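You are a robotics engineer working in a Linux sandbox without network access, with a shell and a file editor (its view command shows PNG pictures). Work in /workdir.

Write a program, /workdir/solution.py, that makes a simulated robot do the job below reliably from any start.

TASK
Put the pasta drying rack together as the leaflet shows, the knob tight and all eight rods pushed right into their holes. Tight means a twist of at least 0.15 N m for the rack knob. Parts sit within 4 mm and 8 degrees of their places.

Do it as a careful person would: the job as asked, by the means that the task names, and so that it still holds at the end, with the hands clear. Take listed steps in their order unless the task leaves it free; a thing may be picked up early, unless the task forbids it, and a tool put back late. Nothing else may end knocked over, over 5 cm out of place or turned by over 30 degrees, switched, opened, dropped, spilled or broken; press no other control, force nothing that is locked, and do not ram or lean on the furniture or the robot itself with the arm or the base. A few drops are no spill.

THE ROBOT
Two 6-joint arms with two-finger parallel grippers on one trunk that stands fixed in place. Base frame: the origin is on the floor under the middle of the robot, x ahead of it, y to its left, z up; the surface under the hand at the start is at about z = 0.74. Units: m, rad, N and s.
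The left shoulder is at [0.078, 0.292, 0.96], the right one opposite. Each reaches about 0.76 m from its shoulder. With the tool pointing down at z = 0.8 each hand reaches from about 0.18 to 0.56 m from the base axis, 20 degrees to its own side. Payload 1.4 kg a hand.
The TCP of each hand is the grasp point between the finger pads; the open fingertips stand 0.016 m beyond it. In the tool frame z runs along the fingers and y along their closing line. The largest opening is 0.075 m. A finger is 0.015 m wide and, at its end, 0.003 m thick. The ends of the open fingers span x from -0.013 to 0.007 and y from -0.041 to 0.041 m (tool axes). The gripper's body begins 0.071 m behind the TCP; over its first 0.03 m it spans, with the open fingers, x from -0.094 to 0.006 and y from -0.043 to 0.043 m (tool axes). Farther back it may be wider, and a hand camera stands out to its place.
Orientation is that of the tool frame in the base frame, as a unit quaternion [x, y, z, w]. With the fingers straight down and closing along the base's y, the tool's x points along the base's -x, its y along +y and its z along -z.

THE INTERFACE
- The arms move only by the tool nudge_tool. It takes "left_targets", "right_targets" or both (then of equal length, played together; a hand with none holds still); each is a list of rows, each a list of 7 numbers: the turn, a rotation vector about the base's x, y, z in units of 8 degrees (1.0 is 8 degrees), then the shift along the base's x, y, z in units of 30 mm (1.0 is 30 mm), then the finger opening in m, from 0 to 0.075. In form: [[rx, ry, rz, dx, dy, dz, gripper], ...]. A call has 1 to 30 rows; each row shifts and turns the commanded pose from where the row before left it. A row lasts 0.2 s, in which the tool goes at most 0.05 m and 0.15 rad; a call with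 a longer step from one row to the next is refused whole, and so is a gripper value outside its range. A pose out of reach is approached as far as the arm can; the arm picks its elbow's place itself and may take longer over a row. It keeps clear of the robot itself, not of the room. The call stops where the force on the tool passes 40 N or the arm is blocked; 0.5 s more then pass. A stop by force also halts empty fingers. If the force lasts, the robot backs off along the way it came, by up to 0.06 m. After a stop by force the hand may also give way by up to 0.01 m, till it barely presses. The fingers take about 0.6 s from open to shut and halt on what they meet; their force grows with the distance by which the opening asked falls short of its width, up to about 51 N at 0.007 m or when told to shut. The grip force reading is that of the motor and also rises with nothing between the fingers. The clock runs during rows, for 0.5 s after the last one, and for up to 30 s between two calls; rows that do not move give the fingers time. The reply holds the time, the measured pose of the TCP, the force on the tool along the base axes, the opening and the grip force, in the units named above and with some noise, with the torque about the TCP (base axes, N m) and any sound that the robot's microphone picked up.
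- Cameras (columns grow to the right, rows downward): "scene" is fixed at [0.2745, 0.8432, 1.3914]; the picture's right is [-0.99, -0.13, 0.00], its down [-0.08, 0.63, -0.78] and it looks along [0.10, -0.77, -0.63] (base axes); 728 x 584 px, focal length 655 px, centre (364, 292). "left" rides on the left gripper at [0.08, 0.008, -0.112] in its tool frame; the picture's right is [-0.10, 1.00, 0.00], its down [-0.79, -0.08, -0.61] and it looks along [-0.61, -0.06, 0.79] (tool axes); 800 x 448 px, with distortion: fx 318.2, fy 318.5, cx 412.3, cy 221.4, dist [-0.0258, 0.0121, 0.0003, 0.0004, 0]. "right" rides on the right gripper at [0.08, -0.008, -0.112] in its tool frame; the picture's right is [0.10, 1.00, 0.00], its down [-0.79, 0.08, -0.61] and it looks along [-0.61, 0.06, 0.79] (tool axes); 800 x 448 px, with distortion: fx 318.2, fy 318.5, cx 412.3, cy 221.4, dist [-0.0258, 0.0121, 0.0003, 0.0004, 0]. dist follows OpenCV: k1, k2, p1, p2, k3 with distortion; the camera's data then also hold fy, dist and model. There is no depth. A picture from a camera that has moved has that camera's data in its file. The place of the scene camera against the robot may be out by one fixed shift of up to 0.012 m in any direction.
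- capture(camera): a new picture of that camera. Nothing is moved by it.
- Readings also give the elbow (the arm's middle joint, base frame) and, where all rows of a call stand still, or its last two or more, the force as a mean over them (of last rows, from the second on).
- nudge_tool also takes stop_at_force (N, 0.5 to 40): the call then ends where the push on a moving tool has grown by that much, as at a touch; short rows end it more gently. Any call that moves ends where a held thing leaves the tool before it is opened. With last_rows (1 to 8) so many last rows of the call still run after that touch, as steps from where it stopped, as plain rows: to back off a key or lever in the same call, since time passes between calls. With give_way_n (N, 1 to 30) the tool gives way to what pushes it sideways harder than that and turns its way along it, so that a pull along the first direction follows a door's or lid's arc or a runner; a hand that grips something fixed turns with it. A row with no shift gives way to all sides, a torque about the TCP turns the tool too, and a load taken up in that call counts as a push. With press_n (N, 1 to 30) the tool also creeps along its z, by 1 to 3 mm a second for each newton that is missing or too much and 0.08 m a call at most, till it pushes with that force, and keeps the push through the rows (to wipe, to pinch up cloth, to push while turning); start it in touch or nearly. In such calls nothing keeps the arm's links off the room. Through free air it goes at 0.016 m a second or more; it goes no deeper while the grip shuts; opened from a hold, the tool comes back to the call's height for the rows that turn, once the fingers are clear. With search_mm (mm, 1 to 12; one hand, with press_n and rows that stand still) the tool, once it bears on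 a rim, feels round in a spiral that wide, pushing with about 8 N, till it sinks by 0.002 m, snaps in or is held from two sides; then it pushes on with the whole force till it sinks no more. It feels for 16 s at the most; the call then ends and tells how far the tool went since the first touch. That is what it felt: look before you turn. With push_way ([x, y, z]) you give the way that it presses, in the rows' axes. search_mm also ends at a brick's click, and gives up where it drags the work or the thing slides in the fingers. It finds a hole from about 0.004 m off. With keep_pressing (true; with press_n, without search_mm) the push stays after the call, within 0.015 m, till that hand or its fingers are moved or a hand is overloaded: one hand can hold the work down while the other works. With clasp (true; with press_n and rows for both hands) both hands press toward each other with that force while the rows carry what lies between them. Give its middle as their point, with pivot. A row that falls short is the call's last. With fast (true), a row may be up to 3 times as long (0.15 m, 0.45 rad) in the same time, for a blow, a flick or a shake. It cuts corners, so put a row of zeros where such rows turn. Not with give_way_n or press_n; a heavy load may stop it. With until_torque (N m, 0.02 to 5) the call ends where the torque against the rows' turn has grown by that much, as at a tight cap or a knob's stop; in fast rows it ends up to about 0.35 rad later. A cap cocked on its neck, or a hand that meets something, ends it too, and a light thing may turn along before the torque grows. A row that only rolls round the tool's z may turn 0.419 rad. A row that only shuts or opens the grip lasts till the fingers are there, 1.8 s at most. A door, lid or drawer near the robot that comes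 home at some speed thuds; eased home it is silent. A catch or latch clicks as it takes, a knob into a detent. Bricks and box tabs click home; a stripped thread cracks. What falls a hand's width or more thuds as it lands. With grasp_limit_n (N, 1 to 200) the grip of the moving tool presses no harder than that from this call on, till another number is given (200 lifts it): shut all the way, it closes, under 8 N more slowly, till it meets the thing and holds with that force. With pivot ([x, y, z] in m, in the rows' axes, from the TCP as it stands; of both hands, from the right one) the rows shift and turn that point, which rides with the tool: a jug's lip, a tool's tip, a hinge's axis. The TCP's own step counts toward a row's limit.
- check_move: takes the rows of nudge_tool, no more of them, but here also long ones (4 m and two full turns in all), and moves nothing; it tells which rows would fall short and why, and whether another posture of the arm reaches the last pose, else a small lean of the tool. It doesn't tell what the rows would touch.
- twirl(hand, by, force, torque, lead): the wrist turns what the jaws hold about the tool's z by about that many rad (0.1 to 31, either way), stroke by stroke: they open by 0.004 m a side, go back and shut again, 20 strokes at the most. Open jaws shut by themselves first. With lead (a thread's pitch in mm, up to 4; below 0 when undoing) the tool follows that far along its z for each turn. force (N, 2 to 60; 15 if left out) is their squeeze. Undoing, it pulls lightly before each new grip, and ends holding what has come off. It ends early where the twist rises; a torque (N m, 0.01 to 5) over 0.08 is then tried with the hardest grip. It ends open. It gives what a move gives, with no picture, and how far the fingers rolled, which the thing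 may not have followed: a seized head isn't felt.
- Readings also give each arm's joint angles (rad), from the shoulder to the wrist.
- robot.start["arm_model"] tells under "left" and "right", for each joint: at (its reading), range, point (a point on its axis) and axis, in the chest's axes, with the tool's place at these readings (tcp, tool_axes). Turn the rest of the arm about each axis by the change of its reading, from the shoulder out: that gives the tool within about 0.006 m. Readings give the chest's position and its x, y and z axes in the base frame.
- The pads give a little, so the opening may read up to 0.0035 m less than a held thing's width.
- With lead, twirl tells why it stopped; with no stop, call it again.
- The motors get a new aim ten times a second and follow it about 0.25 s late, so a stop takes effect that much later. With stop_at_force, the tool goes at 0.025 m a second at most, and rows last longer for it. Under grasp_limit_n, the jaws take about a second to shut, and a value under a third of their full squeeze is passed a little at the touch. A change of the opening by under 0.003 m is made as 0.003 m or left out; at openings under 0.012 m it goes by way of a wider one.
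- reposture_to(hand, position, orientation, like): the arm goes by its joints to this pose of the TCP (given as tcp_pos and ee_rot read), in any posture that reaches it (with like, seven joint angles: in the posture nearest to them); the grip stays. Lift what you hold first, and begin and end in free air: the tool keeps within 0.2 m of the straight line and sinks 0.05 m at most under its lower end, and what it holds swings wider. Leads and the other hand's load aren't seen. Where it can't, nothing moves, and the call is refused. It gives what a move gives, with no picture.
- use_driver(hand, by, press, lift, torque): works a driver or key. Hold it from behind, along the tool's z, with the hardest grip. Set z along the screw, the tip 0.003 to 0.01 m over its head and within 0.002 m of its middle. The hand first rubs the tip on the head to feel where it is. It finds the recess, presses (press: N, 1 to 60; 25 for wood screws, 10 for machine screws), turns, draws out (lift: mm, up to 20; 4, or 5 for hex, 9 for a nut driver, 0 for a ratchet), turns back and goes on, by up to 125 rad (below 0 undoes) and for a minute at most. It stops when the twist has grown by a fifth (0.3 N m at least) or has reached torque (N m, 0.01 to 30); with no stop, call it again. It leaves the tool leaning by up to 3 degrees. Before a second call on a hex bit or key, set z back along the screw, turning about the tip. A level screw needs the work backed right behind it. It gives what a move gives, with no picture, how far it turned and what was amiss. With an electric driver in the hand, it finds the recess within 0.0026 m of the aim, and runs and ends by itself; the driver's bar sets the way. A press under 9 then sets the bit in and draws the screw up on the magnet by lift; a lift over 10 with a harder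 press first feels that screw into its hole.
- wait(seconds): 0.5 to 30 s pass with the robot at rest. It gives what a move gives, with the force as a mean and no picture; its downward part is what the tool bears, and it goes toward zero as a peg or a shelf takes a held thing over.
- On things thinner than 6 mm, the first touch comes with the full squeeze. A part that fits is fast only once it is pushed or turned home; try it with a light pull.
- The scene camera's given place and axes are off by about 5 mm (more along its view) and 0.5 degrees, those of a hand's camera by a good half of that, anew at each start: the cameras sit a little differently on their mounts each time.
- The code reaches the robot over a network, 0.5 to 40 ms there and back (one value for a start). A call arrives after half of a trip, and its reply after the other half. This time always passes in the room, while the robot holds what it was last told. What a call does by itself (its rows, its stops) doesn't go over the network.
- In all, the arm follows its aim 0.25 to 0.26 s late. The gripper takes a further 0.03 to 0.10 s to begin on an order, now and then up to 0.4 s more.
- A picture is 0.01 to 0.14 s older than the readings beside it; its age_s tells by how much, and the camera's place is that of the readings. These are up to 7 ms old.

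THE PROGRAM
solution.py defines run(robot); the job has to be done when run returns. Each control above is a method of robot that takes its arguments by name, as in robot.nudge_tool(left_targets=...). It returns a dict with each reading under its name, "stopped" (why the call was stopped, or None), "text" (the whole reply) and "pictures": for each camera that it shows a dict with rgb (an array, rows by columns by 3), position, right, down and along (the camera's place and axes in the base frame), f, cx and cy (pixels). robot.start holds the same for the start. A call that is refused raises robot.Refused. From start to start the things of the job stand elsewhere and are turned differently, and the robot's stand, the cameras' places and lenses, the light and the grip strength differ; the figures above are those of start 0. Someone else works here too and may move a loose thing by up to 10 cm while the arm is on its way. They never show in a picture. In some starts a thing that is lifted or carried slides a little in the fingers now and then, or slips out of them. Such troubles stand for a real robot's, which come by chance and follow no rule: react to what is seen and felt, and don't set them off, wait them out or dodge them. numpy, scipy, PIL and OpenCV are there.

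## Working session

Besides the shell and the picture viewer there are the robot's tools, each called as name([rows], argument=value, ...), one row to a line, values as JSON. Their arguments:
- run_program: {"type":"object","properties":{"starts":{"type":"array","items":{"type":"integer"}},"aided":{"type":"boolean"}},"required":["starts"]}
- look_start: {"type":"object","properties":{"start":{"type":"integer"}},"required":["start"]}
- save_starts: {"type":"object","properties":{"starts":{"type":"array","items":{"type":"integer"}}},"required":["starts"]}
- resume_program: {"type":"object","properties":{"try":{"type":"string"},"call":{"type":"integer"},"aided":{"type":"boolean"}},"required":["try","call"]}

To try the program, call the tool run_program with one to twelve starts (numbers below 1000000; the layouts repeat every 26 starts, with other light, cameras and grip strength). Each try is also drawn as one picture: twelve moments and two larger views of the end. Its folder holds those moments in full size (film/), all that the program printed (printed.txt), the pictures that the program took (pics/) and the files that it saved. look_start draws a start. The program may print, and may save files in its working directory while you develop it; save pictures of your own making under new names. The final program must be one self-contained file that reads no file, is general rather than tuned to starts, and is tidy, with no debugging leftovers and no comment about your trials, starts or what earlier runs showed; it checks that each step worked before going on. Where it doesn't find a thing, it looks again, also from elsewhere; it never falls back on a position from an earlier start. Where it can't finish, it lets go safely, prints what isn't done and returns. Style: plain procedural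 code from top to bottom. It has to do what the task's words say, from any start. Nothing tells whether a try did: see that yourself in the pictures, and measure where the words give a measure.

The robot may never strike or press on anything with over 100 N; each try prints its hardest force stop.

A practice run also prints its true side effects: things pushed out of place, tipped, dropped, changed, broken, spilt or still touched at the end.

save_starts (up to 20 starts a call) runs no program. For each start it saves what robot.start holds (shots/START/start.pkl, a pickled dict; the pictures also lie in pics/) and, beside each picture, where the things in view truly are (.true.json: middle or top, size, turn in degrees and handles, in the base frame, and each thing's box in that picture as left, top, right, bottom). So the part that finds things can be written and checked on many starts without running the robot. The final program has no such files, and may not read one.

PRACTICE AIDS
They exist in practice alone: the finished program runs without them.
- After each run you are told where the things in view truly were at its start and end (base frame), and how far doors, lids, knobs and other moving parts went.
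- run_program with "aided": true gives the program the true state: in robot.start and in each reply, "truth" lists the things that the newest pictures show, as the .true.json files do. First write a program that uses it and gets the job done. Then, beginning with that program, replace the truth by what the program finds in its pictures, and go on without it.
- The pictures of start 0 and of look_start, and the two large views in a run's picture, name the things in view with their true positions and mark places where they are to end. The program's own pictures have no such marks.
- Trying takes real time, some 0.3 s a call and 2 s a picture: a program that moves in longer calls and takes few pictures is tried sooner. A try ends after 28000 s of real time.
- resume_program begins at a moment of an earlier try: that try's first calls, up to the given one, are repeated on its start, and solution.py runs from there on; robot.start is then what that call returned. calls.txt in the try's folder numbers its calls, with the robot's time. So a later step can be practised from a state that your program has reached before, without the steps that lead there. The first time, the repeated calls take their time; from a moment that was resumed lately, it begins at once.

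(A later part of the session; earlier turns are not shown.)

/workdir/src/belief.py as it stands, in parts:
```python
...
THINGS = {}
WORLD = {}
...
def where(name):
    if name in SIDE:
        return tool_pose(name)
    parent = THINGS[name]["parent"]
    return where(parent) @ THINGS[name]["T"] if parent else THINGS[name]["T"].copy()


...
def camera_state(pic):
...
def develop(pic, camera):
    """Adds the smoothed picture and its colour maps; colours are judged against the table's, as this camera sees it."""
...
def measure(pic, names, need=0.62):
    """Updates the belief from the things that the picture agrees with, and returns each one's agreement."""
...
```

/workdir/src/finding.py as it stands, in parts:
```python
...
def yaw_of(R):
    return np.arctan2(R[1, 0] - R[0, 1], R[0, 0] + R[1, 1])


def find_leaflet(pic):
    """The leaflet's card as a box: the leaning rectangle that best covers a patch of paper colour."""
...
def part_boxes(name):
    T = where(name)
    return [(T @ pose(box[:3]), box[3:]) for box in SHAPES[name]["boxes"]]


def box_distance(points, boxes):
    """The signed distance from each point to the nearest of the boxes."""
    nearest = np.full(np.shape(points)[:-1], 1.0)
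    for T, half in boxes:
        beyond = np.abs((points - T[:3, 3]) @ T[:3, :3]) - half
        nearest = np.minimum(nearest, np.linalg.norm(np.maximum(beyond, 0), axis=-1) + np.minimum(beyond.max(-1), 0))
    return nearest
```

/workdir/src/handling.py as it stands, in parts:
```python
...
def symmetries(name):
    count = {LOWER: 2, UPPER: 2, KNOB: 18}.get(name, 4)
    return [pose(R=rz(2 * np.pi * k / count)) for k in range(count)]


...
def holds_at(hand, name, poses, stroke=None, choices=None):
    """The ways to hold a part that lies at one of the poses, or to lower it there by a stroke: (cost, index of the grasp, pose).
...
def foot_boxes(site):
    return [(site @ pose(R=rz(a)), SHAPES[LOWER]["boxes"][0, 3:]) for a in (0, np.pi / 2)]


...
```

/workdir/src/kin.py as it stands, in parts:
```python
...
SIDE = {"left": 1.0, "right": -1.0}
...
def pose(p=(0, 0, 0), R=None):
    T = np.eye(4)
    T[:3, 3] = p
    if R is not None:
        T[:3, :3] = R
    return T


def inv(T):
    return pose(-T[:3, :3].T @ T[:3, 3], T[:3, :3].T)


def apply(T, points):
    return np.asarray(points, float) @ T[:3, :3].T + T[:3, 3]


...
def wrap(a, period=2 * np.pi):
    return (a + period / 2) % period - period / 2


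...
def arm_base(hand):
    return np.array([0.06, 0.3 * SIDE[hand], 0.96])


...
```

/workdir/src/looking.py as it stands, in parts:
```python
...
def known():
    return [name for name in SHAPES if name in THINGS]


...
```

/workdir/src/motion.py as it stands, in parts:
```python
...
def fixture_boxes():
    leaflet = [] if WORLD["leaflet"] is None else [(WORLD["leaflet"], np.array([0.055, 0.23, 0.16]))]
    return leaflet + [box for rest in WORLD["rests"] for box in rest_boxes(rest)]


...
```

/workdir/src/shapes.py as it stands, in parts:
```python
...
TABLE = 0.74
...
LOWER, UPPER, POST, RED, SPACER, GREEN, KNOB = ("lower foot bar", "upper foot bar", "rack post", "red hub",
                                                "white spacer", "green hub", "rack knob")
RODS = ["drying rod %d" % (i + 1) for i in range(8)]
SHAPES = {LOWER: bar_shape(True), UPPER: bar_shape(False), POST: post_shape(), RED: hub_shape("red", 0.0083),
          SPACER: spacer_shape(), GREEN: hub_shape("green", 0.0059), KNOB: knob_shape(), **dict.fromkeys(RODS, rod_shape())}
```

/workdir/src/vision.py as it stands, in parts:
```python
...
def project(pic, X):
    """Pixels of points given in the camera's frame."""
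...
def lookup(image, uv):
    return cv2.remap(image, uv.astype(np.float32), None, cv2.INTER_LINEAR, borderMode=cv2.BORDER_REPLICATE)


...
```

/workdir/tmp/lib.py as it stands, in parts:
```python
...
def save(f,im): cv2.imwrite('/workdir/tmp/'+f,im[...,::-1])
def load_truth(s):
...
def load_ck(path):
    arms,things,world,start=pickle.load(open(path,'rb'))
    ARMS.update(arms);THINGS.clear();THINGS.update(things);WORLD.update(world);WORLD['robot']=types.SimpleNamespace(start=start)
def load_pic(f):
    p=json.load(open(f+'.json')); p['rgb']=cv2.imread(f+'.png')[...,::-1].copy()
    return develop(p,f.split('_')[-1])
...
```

View /workdir/runs/033_start0/film.png

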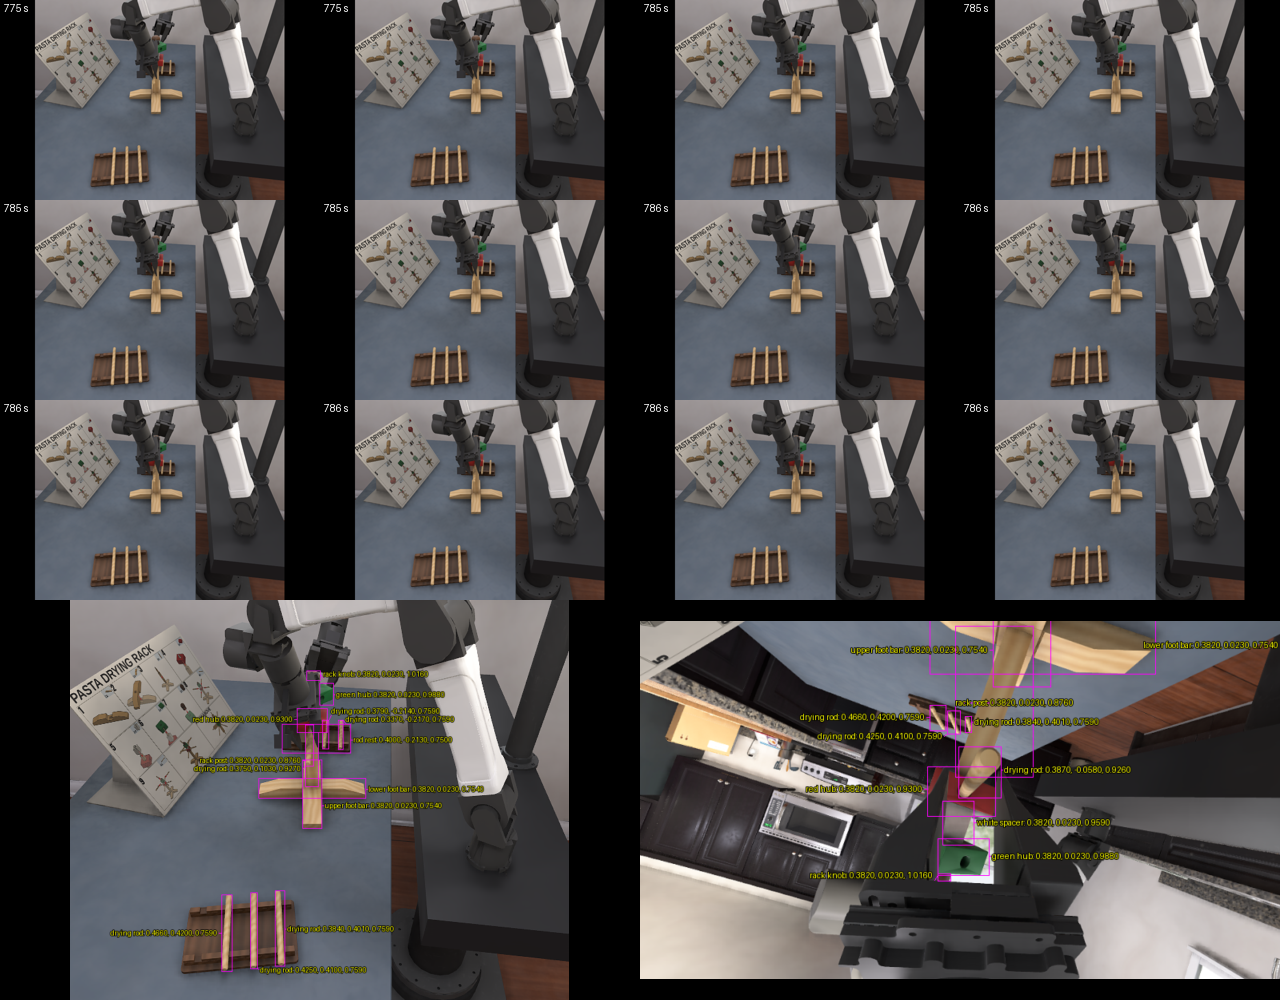

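```bash
cd /workdir
cat > tmp/g1.py <<'EOF'
exec(open('/workdir/tmp/lib.py').read())
import sys
for s in range(26):
    st,TR=load_truth(s)
    pic=develop(st['pictures']['scene'],'scene'); sc,L=find_leaflet(pic); WORLD['leaflet']=L
    out=[]
    for n in (LOWER,UPPER,POST,RED,SPACER,GREEN,KNOB):
        if n not in THINGS: out.append(n+' unseen'); continue
        f={h:holds_at(h,n,[where(n)@S for S in symmetries(n)]) for h in SIDE}
        p=where(n)[:3,3]; r={h:np.hypot(*(p-arm_base(h))[:2]) for h in SIDE}
        if not any(f.values()):
            hb=min(r,key=r.get); b=np.arctan2(*(p-arm_base(hb))[1::-1])
            out.append('%s r %.3f/%.3f at %s rel yaw %.0f leaf %.0f'%(n,r['left'],r['right'],p[:2],np.degrees(wrap(yaw_of(where(n)[:3,:3])-b,np.pi/2)),1e3*box_distance(p[None],fixture_boxes()[:1])[0]))
    print(s,'leaf %.2f'%sc,L[:2,3],out,flush=True)
EOF
OMP_NUM_THREADS=1 timeout 550 python3 -u tmp/g1.py
```

```text
0 leaf 0.81 [ 0.796 -0.045] []
1 leaf 0.81 [0.838 0.016] []
2 leaf 0.83 [ 0.828 -0.016] []
3 leaf 0.79 [0.888 0.036] []
4 leaf 0.87 [ 0.898 -0.126] []
5 leaf 0.92 [0.874 0.021] ['green hub r 0.925/0.692 at [ 0.752 -0.314] rel yaw 0 leaf 100']
6 leaf 0.84 [0.878 0.08 ] []
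7 leaf 0.82 [0.848 0.084] ['green hub r 0.889/0.694 at [ 0.753 -0.257] rel yaw -37 leaf 115']
8 leaf 0.82 [ 0.898 -0.042] []
9 leaf 0.91 [ 0.908 -0.068] ['white spacer r 0.735/0.687 at [ 0.703 -0.057] rel yaw -41 leaf 78']
10 leaf 0.88 [0.896 0.125] []
11 leaf 0.84 [ 0.808 -0.076] []
12 leaf 0.81 [ 0.868 -0.08 ] []
13 leaf 0.83 [0.938 0.2  ] ['white spacer r 0.684/0.780 at [0.719 0.118] rel yaw -39 leaf 95', 'rack knob r 0.684/0.717 at [0.692 0.039] rel yaw 17 leaf 121']
14 leaf 0.71 [0.848 0.118] []
15 leaf 0.83 [0.898 0.02 ] ['lower foot bar r 0.569/0.697 at [0.605 0.135] rel yaw 18 leaf 167', 'white spacer r 0.645/0.785 at [0.691 0.167] rel yaw -33 leaf 83', 'rack knob r 0.782/0.689 at [ 0.723 -0.114] rel yaw -43 leaf 53']
16 leaf 0.83 [0.868 0.048] []
17 leaf 0.81 [ 0.808 -0.088] []
18 leaf 0.68 [ 0.808 -0.09 ] []
19 leaf 0.86 [0.898 0.028] ['white spacer r 0.919/0.727 at [ 0.786 -0.263] rel yaw 8 leaf 71', 'green hub r 0.975/0.685 at [ 0.738 -0.4  ] rel yaw 16 leaf 212']
20 leaf 0.82 [0.908 0.   ] ['lower foot bar r 0.682/0.669 at [ 0.665 -0.015] rel yaw -3 leaf 117']
21 leaf 0.80 [0.898 0.036] ['green hub r 0.745/0.676 at [ 0.7   -0.081] rel yaw 27 leaf 78']
22 leaf 0.64 [ 0.757 -0.031] []
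23 leaf 0.90 [ 0.868 -0.064] []
24 leaf 0.51 [ 0.835 -0.016] []
25 leaf 0.61 [0.818 0.038] []
```

```bash
cd /workdir; cat > tmp/topview.py <<'EOF'
exec(open('/workdir/tmp/lib.py').read())
def px(p): return (int(400-p[1]*600),int(520-(p[0]-0.1)*600))
COL={'red':(220,30,30),'green':(30,170,30),'white':(150,150,255),'brown':(110,60,20),'wood':(220,170,90)}
def poly(im,T,half,c,th=-1):
    P=apply(T,np.array(list(product((-1,1),repeat=3)))*half)[:,:2]; P=P[ConvexHull(P).vertices]
    cv2.polylines(im,[np.array([px(p) for p in P])],True,c,1) if th>0 else cv2.fillPoly(im,[np.array([px(p) for p in P])],c)
def top(title):
    im=np.full((520,800,3),255,np.uint8)
    for h in SIDE:
        for r in (.42,.48,.675): cv2.circle(im,px(arm_base(h)),int(r*600),(200,200,200),1)
    for T,half in fixture_boxes(): poly(im,T,half,(120,120,120),1)
    for n in known():
        for T,half in part_boxes(n): poly(im,T,half,COL[SHAPES[n]['colour']])
        if n in (LOWER,UPPER,POST): cv2.putText(im,n[:5] if n!=POST else 'P',px(apply(where(n),[0,0,.12*(n==POST)])),0,.5,(0,0,0),1)
    if 'site' in WORLD:
        for T,half in foot_boxes(WORLD['site']): poly(im,T,half,(0,0,255),1)
        cv2.circle(im,px(WORLD['site'][:3,3]),int(.122*600),(0,0,255),1)
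    cv2.putText(im,title,(5,25),0,.9,(0,0,0),2)
    return im
def load_layout(s):
    st,TR=load_truth(s)
    pic=develop(st['pictures']['scene'],'scene'); WORLD['leaflet']=find_leaflet(pic)[1]
    corners=[apply(T,np.array(list(product((-1,1),repeat=3)))*half)[:,:2] for T,half in [box for name in known() for box in part_boxes(name)]+fixture_boxes()]
    WORLD['table']=ConvexHull(np.vstack(corners)).equations
def sheet(ims,cols,f,sc=0.6):
    ims=ims+[ims[0]*0+255]*(-len(ims)%cols)
    save(f,cv2.resize(np.vstack([np.hstack(ims[i:i+cols]) for i in range(0,len(ims),cols)]),None,fx=sc,fy=sc,interpolation=cv2.INTER_AREA))
EOF
cat > tmp/g2.py <<'EOF'
exec(open('/workdir/tmp/topview.py').read())
ims=[]
for s in (5,7,9,13,15,19,20,21,22):
    load_layout(s); ims.append(top(str(s)))
sheet(ims,3,'m.png',0.7)
EOF
OMP_NUM_THREADS=1 python3 tmp/g2.py
```

```text
(no output)
```

View /workdir/tmp/m.png

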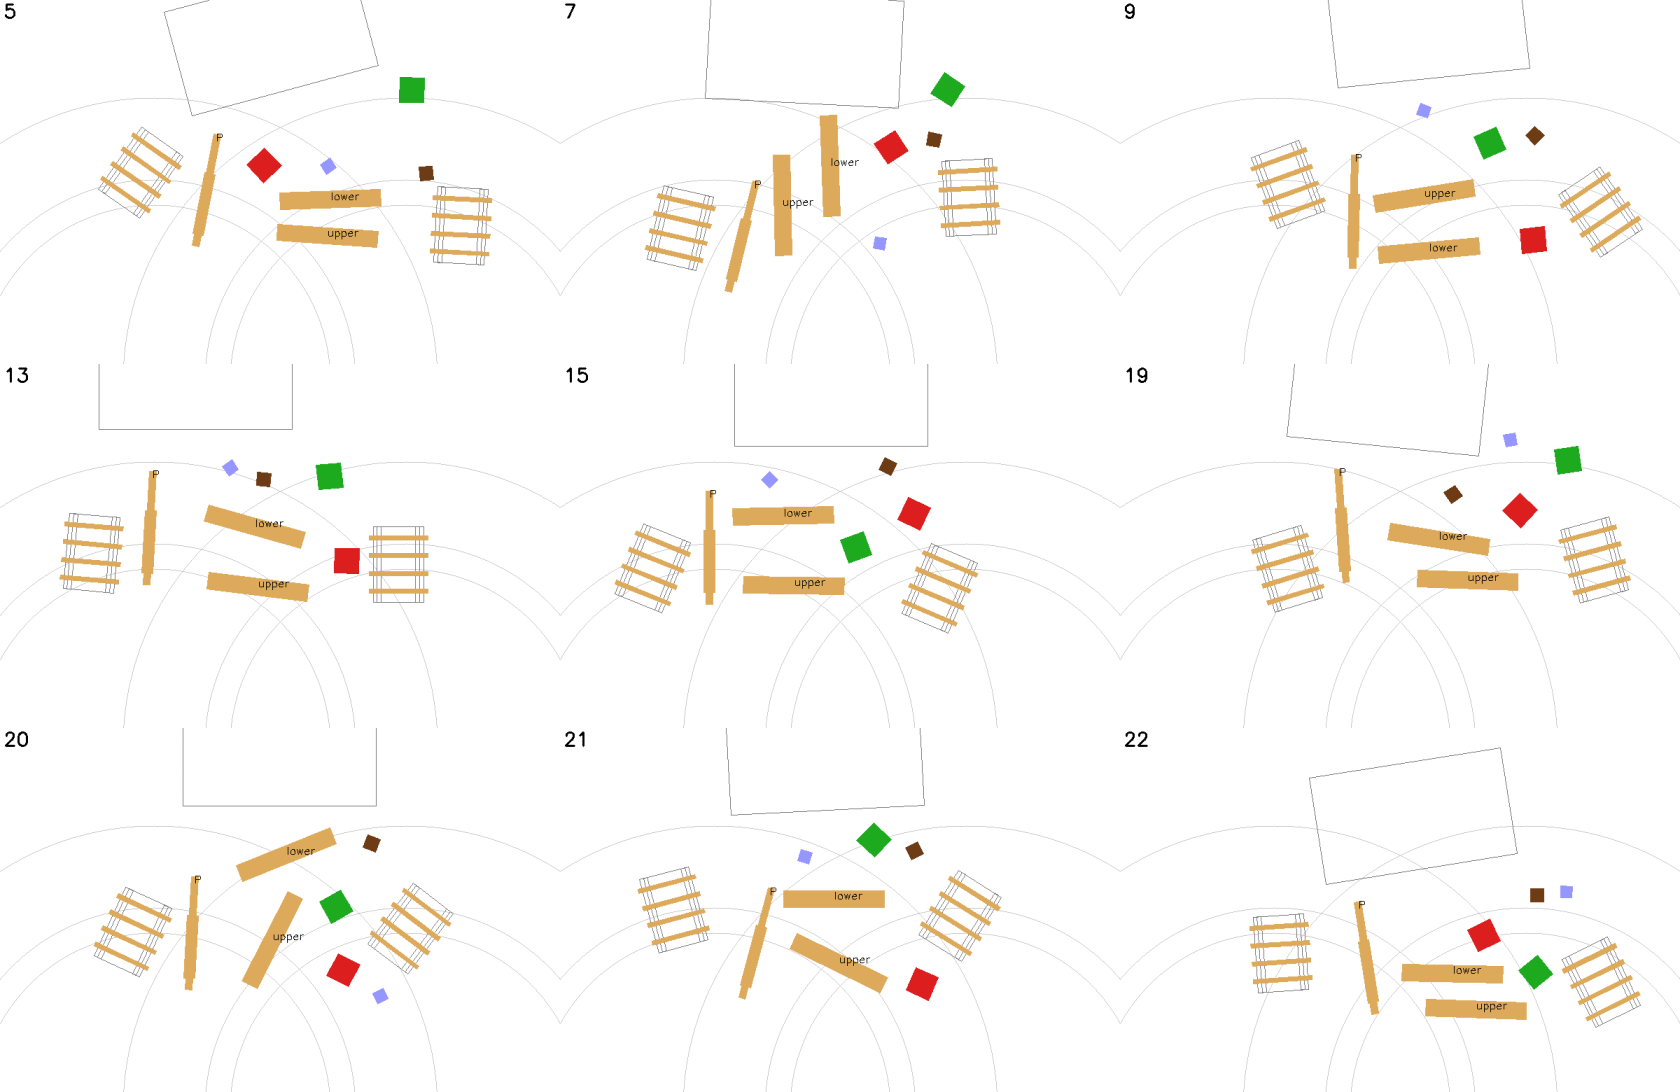

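```bash
cd /workdir; ls runs/029_start0/pics | grep png | tr '\n' ' '; grep -n "capture" runs/029_start0/calls.txt | tail -14; cat > tmp/g3.py <<'EOF'
exec(open('/workdir/tmp/lib.py').read())
import glob
fs=sorted(glob.glob('/workdir/runs/029_start0/pics/*_left.png'))
print(fs)
load_ck('/workdir/runs/029_start0/ck/516_m.pkl')
pic=load_pic(fs[1][:-4]); print(measure(pic,RODS[4:]))
C=inv(camera_state(pic)[0]); sc=4
im=cv2.resize(np.clip(pic['rgb']*1.8,0,255).astype(np.uint8),None,fx=sc,fy=sc,interpolation=cv2.INTER_CUBIC)
mid=np.mean([where(r)[:3,3] for r in RODS[4:]],0); R=WORLD['rests'][1][:3,:3]; rest=pose([*mid[:2],TABLE],R)
def line(a,b,c):
    P=project(pic,apply(C@rest,np.linspace(a,b,30)))
    for u,v in P: cv2.circle(im,(int((u+.5)*sc),int((v+.5)*sc)),1,c,-1)
for s in(-1,1):
    for z,c in((0,(0,255,255)),(0.008,(255,255,0))):
        line((s*.06,-.09,z),(s*.06,.09,z),c); line((-.06,s*.09,z),(.06,s*.09,z),c)
    for z,c in((0.008,(0,255,0)),(0.014,(255,0,255))):
        for d in (-.005,.005): line((s*.046+d,-.085,z),(s*.046+d,.085,z),c)
save('m.png',im[150:1100,1400:3200])
EOF
OMP_NUM_THREADS=1 python3 tmp/g3.py
```

```text
563_left.png 564_right.png 573_right.png 576_left.png 583_left.png 585_left.png 587_right.png 592_right.png 595_right.png 597_left.png 599_right.png 600_scene.png 484:484 689.8 s capture
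487:487 693.4 s capture
504:504 712.2 s capture
505:505 712.7 s capture
513:513 726.5 s capture
516:516 737.5 s capture
523:523 744.2 s capture
525:525 751.0 s capture
527:527 756.5 s capture
532:532 761.9 s capture
534:534 764.4 s capture
536:536 766.1 s capture
538:538 767.9 s capture
539:539 768.1 s capture
['/workdir/runs/029_start0/pics/563_left.png', '/workdir/runs/029_start0/pics/576_left.png', '/workdir/runs/029_start0/pics/583_left.png', '/workdir/runs/029_start0/pics/585_left.png', '/workdir/runs/029_start0/pics/597_left.png']
{'drying rod 5': 0.908877822652529, 'drying rod 6': 0.8945105431160527, 'drying rod 7': 0.8597227410861572, 'drying rod 8': 0.9246704212018411}
```

View /workdir/tmp/m.png

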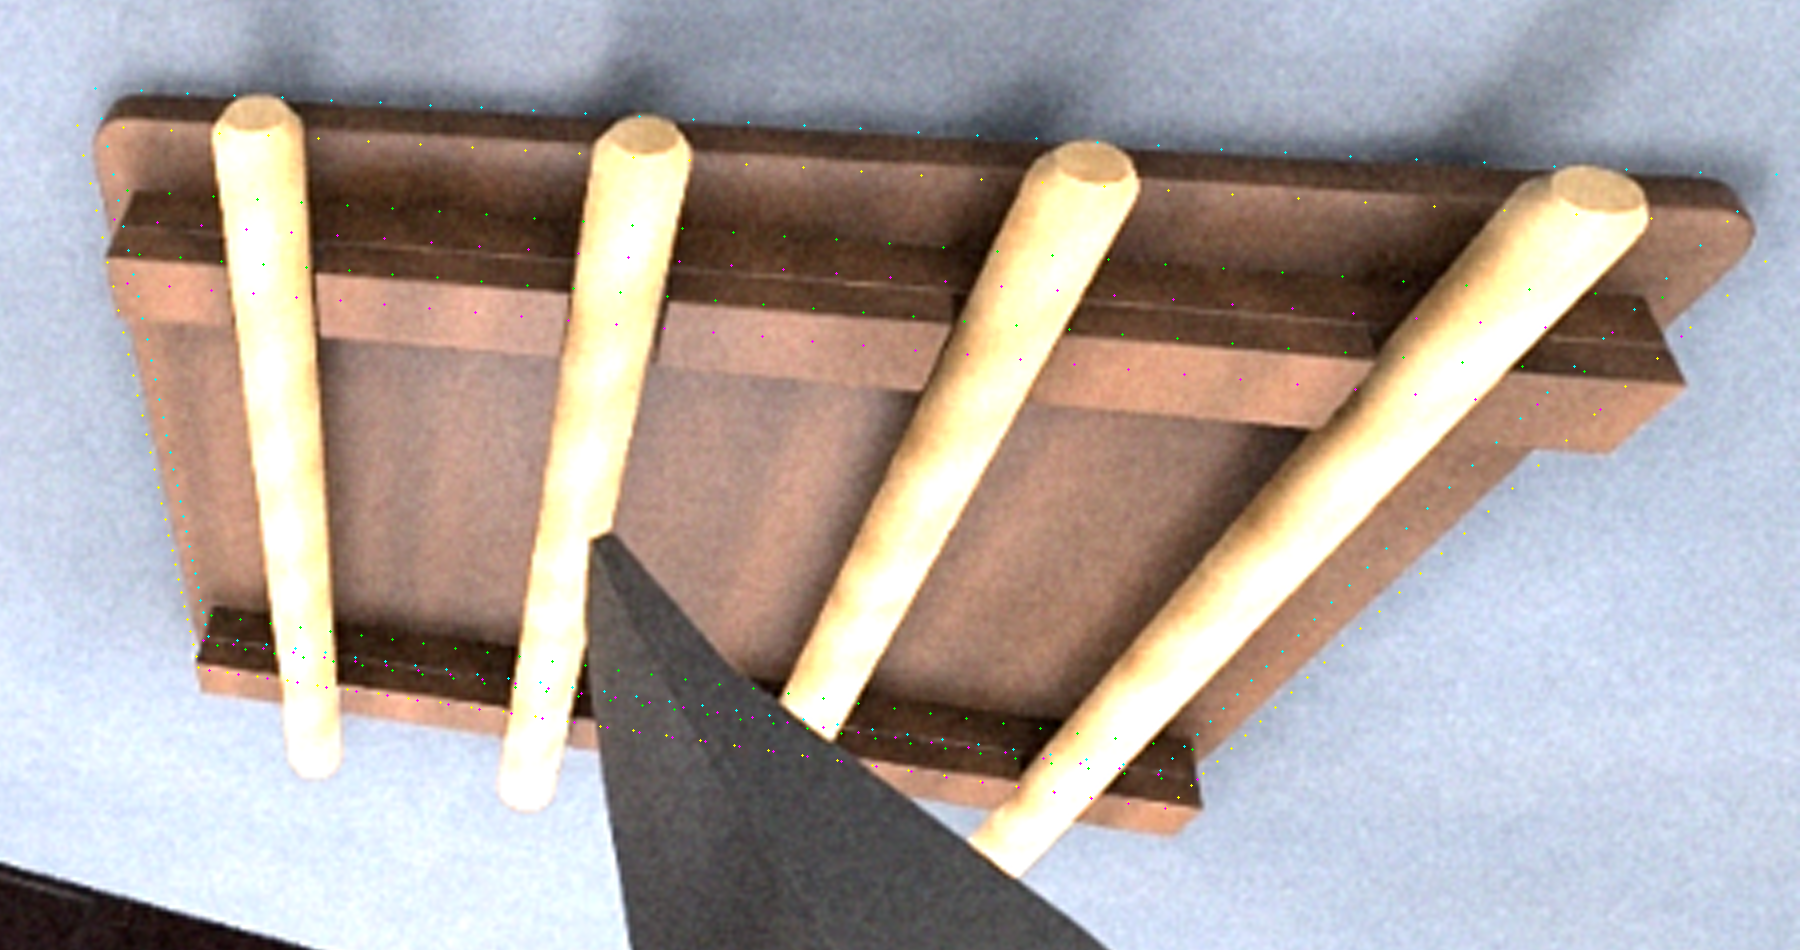

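```bash
cd /workdir; cat > tmp/g4.py <<'EOF'
exec(open('/workdir/tmp/lib.py').read())
def find_table_edge(pic):
    C=inv(camera_state(pic)[0])
    y=np.arange(-0.3,0.5,0.01)
    best=(0,None)
    for slope in np.arange(-0.3,0.31,0.02):
        x=np.arange(0.15,0.5,0.003)[:,None]+slope*y
        P=apply(C,np.dstack([x,y+0*x,TABLE+0*x])); uv=project(pic,P)
        m=lookup(pic['maps']['table'],uv).mean(1)
        sc=m[4:]-m[:-4]
        if sc.max()>best[0]: best=(sc.max(),0.15+0.003*(sc.argmax()+2),slope)
    return best
ims=[]
for s in range(26):
    st,TR=load_truth(s)
    pic=develop(st['pictures']['scene'],'scene'); b=find_table_edge(pic)
    near=min(apply(T,np.array(list(product((-1,1),repeat=3)))*half)[:,0].min() for T,half in [box for name in known() for box in part_boxes(name)]+fixture_boxes())
    print(s,np.round(b,3),'nearest thing %.3f'%near)
    im=pic['rgb'].copy(); y=np.linspace(-.6,.6,40)
    for u,v in project(pic,apply(inv(camera_state(pic)[0]),np.column_stack([b[1]+b[2]*y,y,TABLE+0*y]))): cv2.circle(im,(int(u),int(v)),3,(255,0,0),-1)
    ims.append(cv2.resize(im,None,fx=.36,fy=.36,interpolation=cv2.INTER_AREA))
ims+=[ims[0]*0]*2
save('m.png',np.vstack([np.hstack(ims[i:i+7]) for i in range(0,28,7)]))
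EOF
OMP_NUM_THREADS=1 python3 tmp/g4.py | paste - - 
```

```text
0 [0.989 0.21  0.   ] nearest thing 0.208	1 [1.    0.207 0.   ] nearest thing 0.243
2 [0.975 0.252 0.   ] nearest thing 0.288	3 [0.702 0.261 0.   ] nearest thing 0.288
4 [ 0.99   0.312 -0.02 ] nearest thing 0.323	5 [0.585 0.288 0.   ] nearest thing 0.336
6 [0.474 0.246 0.   ] nearest thing 0.253	7 [0.791 0.231 0.   ] nearest thing 0.270
8 [1.    0.291 0.   ] nearest thing 0.327	9 [0.477 0.297 0.   ] nearest thing 0.327
10 [0.575 0.303 0.   ] nearest thing 0.321	11 [0.883 0.246 0.   ] nearest thing 0.284
12 [0.999 0.246 0.   ] nearest thing 0.272	13 [0.71  0.363 0.   ] nearest thing 0.400
14 [0.75  0.246 0.   ] nearest thing 0.278	15 [0.962 0.294 0.   ] nearest thing 0.326
16 [1.    0.252 0.   ] nearest thing 0.277	17 [0.962 0.192 0.   ] nearest thing 0.254
18 [0.729 0.207 0.   ] nearest thing 0.279	19 [0.662 0.288 0.   ] nearest thing 0.375
20 [0.601 0.282 0.   ] nearest thing 0.309	21 [0.774 0.279 0.   ] nearest thing 0.318
22 [ 0.799  0.204 -0.02 ] nearest thing 0.254	23 [ 0.583  0.246 -0.02 ] nearest thing 0.276
24 [0.835 0.312 0.   ] nearest thing 0.328	25 [1.    0.204 0.   ] nearest thing 0.276
```

View /workdir/tmp/m.png

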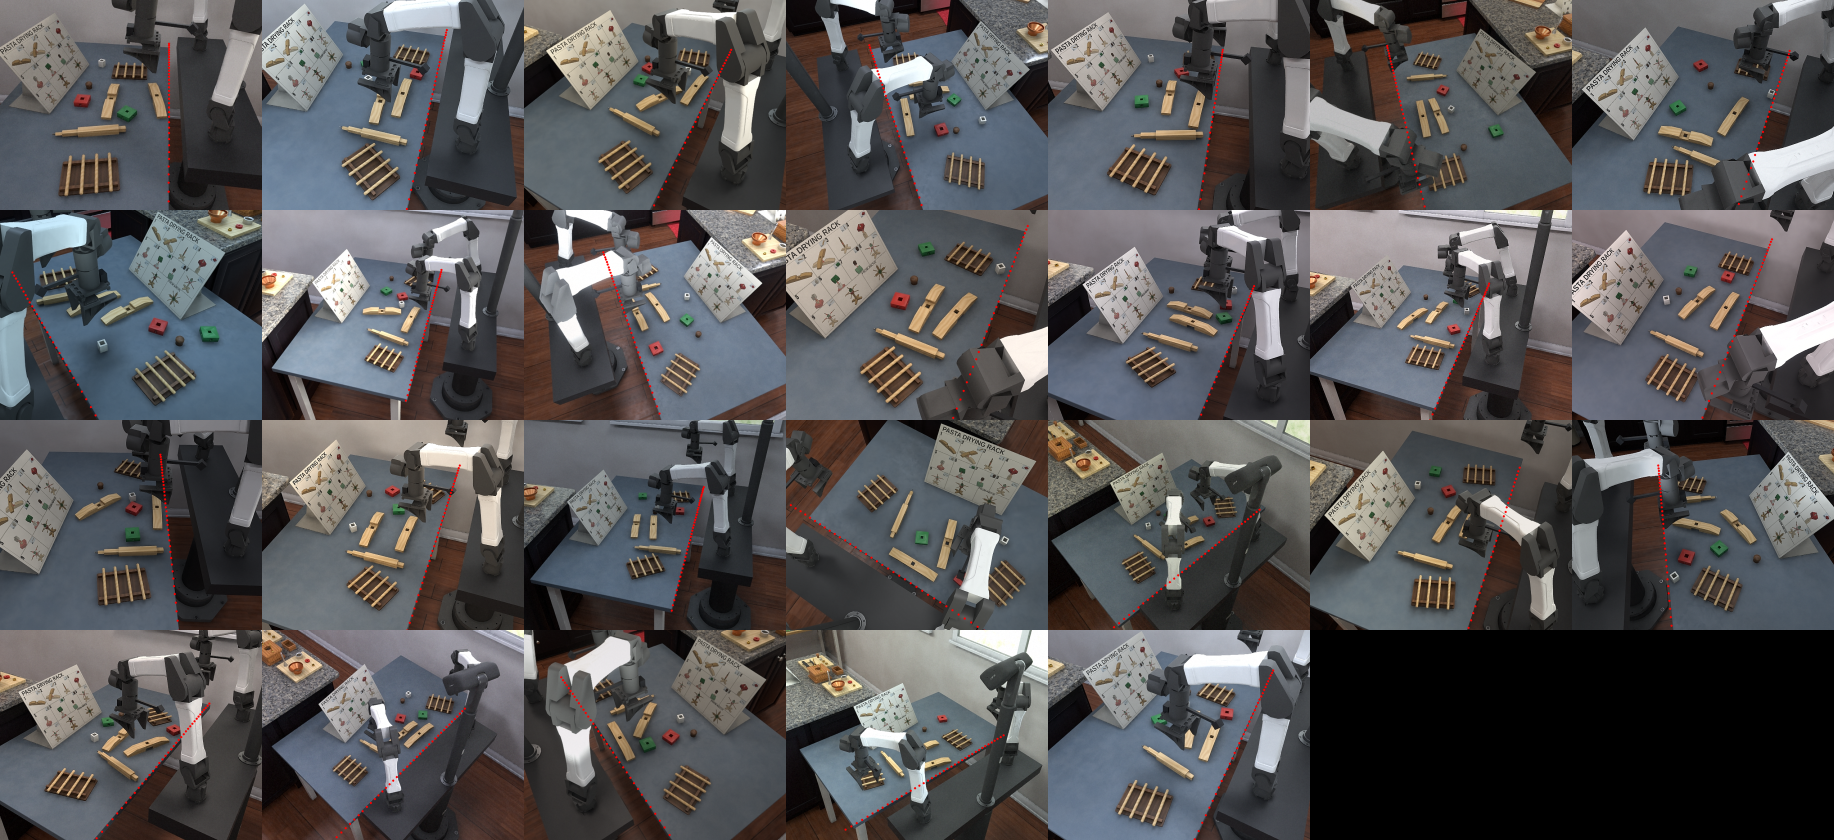

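```bash
cd /workdir/runs; for r in 025 026; do echo "### $r"; sed -n '/^def run/,$p' ${r}_start0/solution.py; grep -v route ${r}_start0/log.txt | cut -c1-170 | head -34; done
```

```text
### 025
def run(robot):
    robot=Counted(robot)
    resume(robot,'/workdir/runs/023_start0/ck/327.pkl')
    name,hand=KNOB,'right'
    S=pose(R=rz(yaw_of((inv(seat_pose(name,np.eye(4),0))@where(name))[:3,:3])))@pose(R=rz(0.2))
    def both(a=.006):
        sway(a); look(OTHER[hand],[name,POST,GREEN,SPACER,RED]); a=rel(name,S); look(hand,[name,POST,GREEN]); log('seen',a,rel(name,S))
    loosen(name,[.003,.0002,.003,.003,.01,.003],tool_pose(hand)); both(.001)
    lower(hand,name,S,0.025); lower(hand,name,S,0.016)
    both(.001)
    axis=where(POST)
    T0=tool_for(name,seat_pose(name,S,0.0115))
    lower(hand,name,S,0.0125)
    F=np.array([0,0,-1.5,0,0,0])
    follow({hand:straight_rows(hand,T0,0.1)},False,{hand:F}); log('press',rel(name,S),felt(hand)); both(); checkpoint()
    for a in np.radians([20,40,60,80,100]):
        T=swung(T0,axis,-a)
        follow({hand:straight_rows(hand,T,0.6)},False,{hand:F}); log('turn',rel(name,S),felt(hand))
    both(); checkpoint()
[328 0s|1] measure left 0.1s KN 0.93/3.1 GR 0.82/0.1 SP 0.81/0.2 RE 0.88/0.1
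[329 0s|3] measure right 0.1s KN 0.89/0.2 GR 0.73/0.1 SP 0.81/0.1 RE 0.98/0.0 r5 0.85/0.0
[329 0s|3] seen [ 2.4 -0.4 15.9] [ -0.1   0.5 -11.5] [ 2.4 -0.3 15.7] [  0.    0.7 -11.5]
[330 432s|7] want 25.0 [-0.5 -0.2 24.4] [-0.1  0.2 -0.3] [-2.9, -1.1, -1.4]
[331 434s|8] want 16.0 [-0.8 -0.1 16.1] [-0.1  0.  -0.2] [4.2, 1.7, 1.8]
[332 434s|9] measure left 0.0s KN 0.96/0.3 GR 0.81/0.1 SP 0.84/0.1 RE 0.83/0.1
[333 434s|10] measure right 0.1s KN 0.87/0.0 GR 0.72/0.2 SP 0.83/0.2 RE 0.97/0.2 r7 0.88/0.4
[333 434s|10] seen [-0.6 -0.3 16. ] [-0.1  0.2 -0.3] [-0.5 -0.1 16. ] [-0.1  0.4 -0.2]
[334 435s|12] want 12.5 [-1.   0.8 13. ] [-0.1  0.1  0.2] [-2.1, -1.0, -2.3]
[335 437s|13] press [-1.   0.3  6.1] [0.2 0.4 0. ] (array([-0.16,  1.62, -0.28,  0.12,  0.02,  0.06]), array([ 9.58,  3.76,  3.24, -1.6 ,  1.88,  1.7 ]))
[336 437s|14] measure left 0.2s KN 0.60/0.1 GR 0.83/1.0 SP 0.78/0.9 RE 0.77/0.7
[337 437s|15] measure right 0.1s KN 0.73/0.0 GR 0.74/0.4 SP 0.82/0.5 RE 0.97/0.5 r8 0.84/0.7
[337 437s|15] seen [-0.1 -0.2  6.1] [0.4 0.6 0. ] [-0.3 -0.4  6.1] [0.3 0.8 0. ]
[338 439s|19] turn [-0.4 -0.2  6.7] [  0.3   0.7 -19.7] (array([ 0.35, -0.78,  0.64,  0.11,  0.14,  0.12]), array([-6.32, -2.21, -2.37,  0.86, -1.17, -0.96]))
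[339 441s|23] turn [-0.3  1.3  6.7] [  0.2   0.8 -39.7] (array([ 0.34, -0.33,  0.05,  0.2 ,  0.1 ,  0.09]), array([-1.8 ,  0.04,  0.61, -0.19, -0.13, -0.26]))
[340 443s|26] turn [0.1 2.  6.4] [  0.3   1.  -59.4] (array([ 0.33,  0.55, -1.06,  0.29,  0.11,  0.11]), array([ 4.09,  5.99,  5.17, -1.82,  1.63, -0.33]))
[341 445s|29] turn [0.7 1.2 6.6] [  0.6   1.1 -79.6] (array([ 0.5 ,  1.38, -0.66,  0.23,  0.11,  0.05]), array([ 3.98,  8.11,  3.56, -1.85,  1.59, -0.91]))
[342 447s|32] turn [1.7 1.9 6.7] [  0.5   0.9 -99.3] (array([ 0.31,  2.03, -1.62,  0.31,  0.09,  0.1 ]), array([ 7.75, 16.81,  9.03, -3.49,  3.59, -2.75]))
[343 447s|33] measure left 0.1s KN 0.49/0.0 GR 0.79/2.1 SP 0.83/1.9 RE 0.76/1.6
[344 447s|35] measure right 0.1s KN 0.75/0.0 GR 0.72/0.8 SP 0.68/0.6 RE 0.90/0.7
[344 447s|35] seen [-0.   0.1  6.7] [  1.1   0.9 -98.9] [-0.3  0.1  6.1] [  1.1   1.1 -98.4]
### 026
def run(robot):
    robot=Counted(robot)
    resume(robot,'/workdir/runs/025_start0/ck/344.pkl')
    name,hand=KNOB,'right'
    G=inv(THINGS[name]['T'])
    radial=np.arctan2(*(where(POST)[:3,3]-arm_base(hand))[1::-1])
    up=lambda: (inv(seat_pose(name,np.eye(4),0))@where(name))[2,3]
    def at(a):
        c=where(name)[:3,3]; T=pose(c)@G; heading=np.arctan2(T[1,2],T[0,2]); return swung(T,pose(c),radial-heading+a),pose(c)
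    A=np.radians(52); F=np.array([0,0,-1.,0,0,0])
    follow({hand:[true_joints(hand)]*2},False)
    for k in range(32):
        grip(hand,0.046); hand_over(name,POST); h=up()
        put(name,SEAT[name][1]@pose([0,0,h]),[.0002,.0002,.0007,.003,.003,0],POST); sway(.004)
        T,axis=at(0); now=np.arctan2(tool_pose(hand)[1,2],tool_pose(hand)[0,2])-radial
        follow({hand:arc_rows(hand,T,axis,now,A)})
        if k%3==0 or h<0.002: look(hand,[name,GREEN,POST]); 
        log('STROKE',k,'h %.2f'%(up()*1e3),show(where(POST)))
        grip(hand,0); w=ARMS[hand]['width']; hand_over(name,hand)
        if up()>0.0012:
            follow({hand:arc_rows(hand,T,axis,A,-A)},False,{hand:F}); log('felt',w,felt(hand)[0])
        else:
            checkpoint()
            for a in np.linspace(A,-A,7)[:-1]:
                follow({hand:arc_rows(hand,T,axis,a,a-A/3)},False,{hand:F}); log('felt',w,felt(hand)[0],DEV['reply'][hand+'_moment'])
                if felt(hand)[0][5]>0.25: checkpoint(); return
[348 453s|34] measure right 0.1s KN 0.77/1.6 GR 0.76/1.3 SP 0.82/1.1 RE 0.96/0.9 r7 0.87/0.1
[348 453s|34] STROKE 0 h 5.84 [397.9  28.  875.8] [ -0.1  -0.2 -45.4]
[350 458s|41] felt 0.0299 [ 0.84  3.63 -4.05  0.78  0.29  0.66]
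[352 463s|45] STROKE 1 h 3.29 [397.9  28.  875.8] [ -0.1  -0.2 -45.4]
[354 468s|52] felt 0.0301 [ 0.44  4.88 -6.38  0.98  0.14  0.59]
[357 473s|58] measure right 0.3s KN 0.31/0.6 GR 0.77/0.5 SP 0.82/0.4 RE 0.93/0.3 r7 0.80/0.2
[357 473s|58] STROKE 2 h 0.08 [398.1  27.8 875.8] [  0.   -0.1 -45.9]
[359 476s|62] felt 0.0294 [ 0.57 -0.61  1.01  0.    0.42  0.46] [-0.05, 0.06, 0.05]
```

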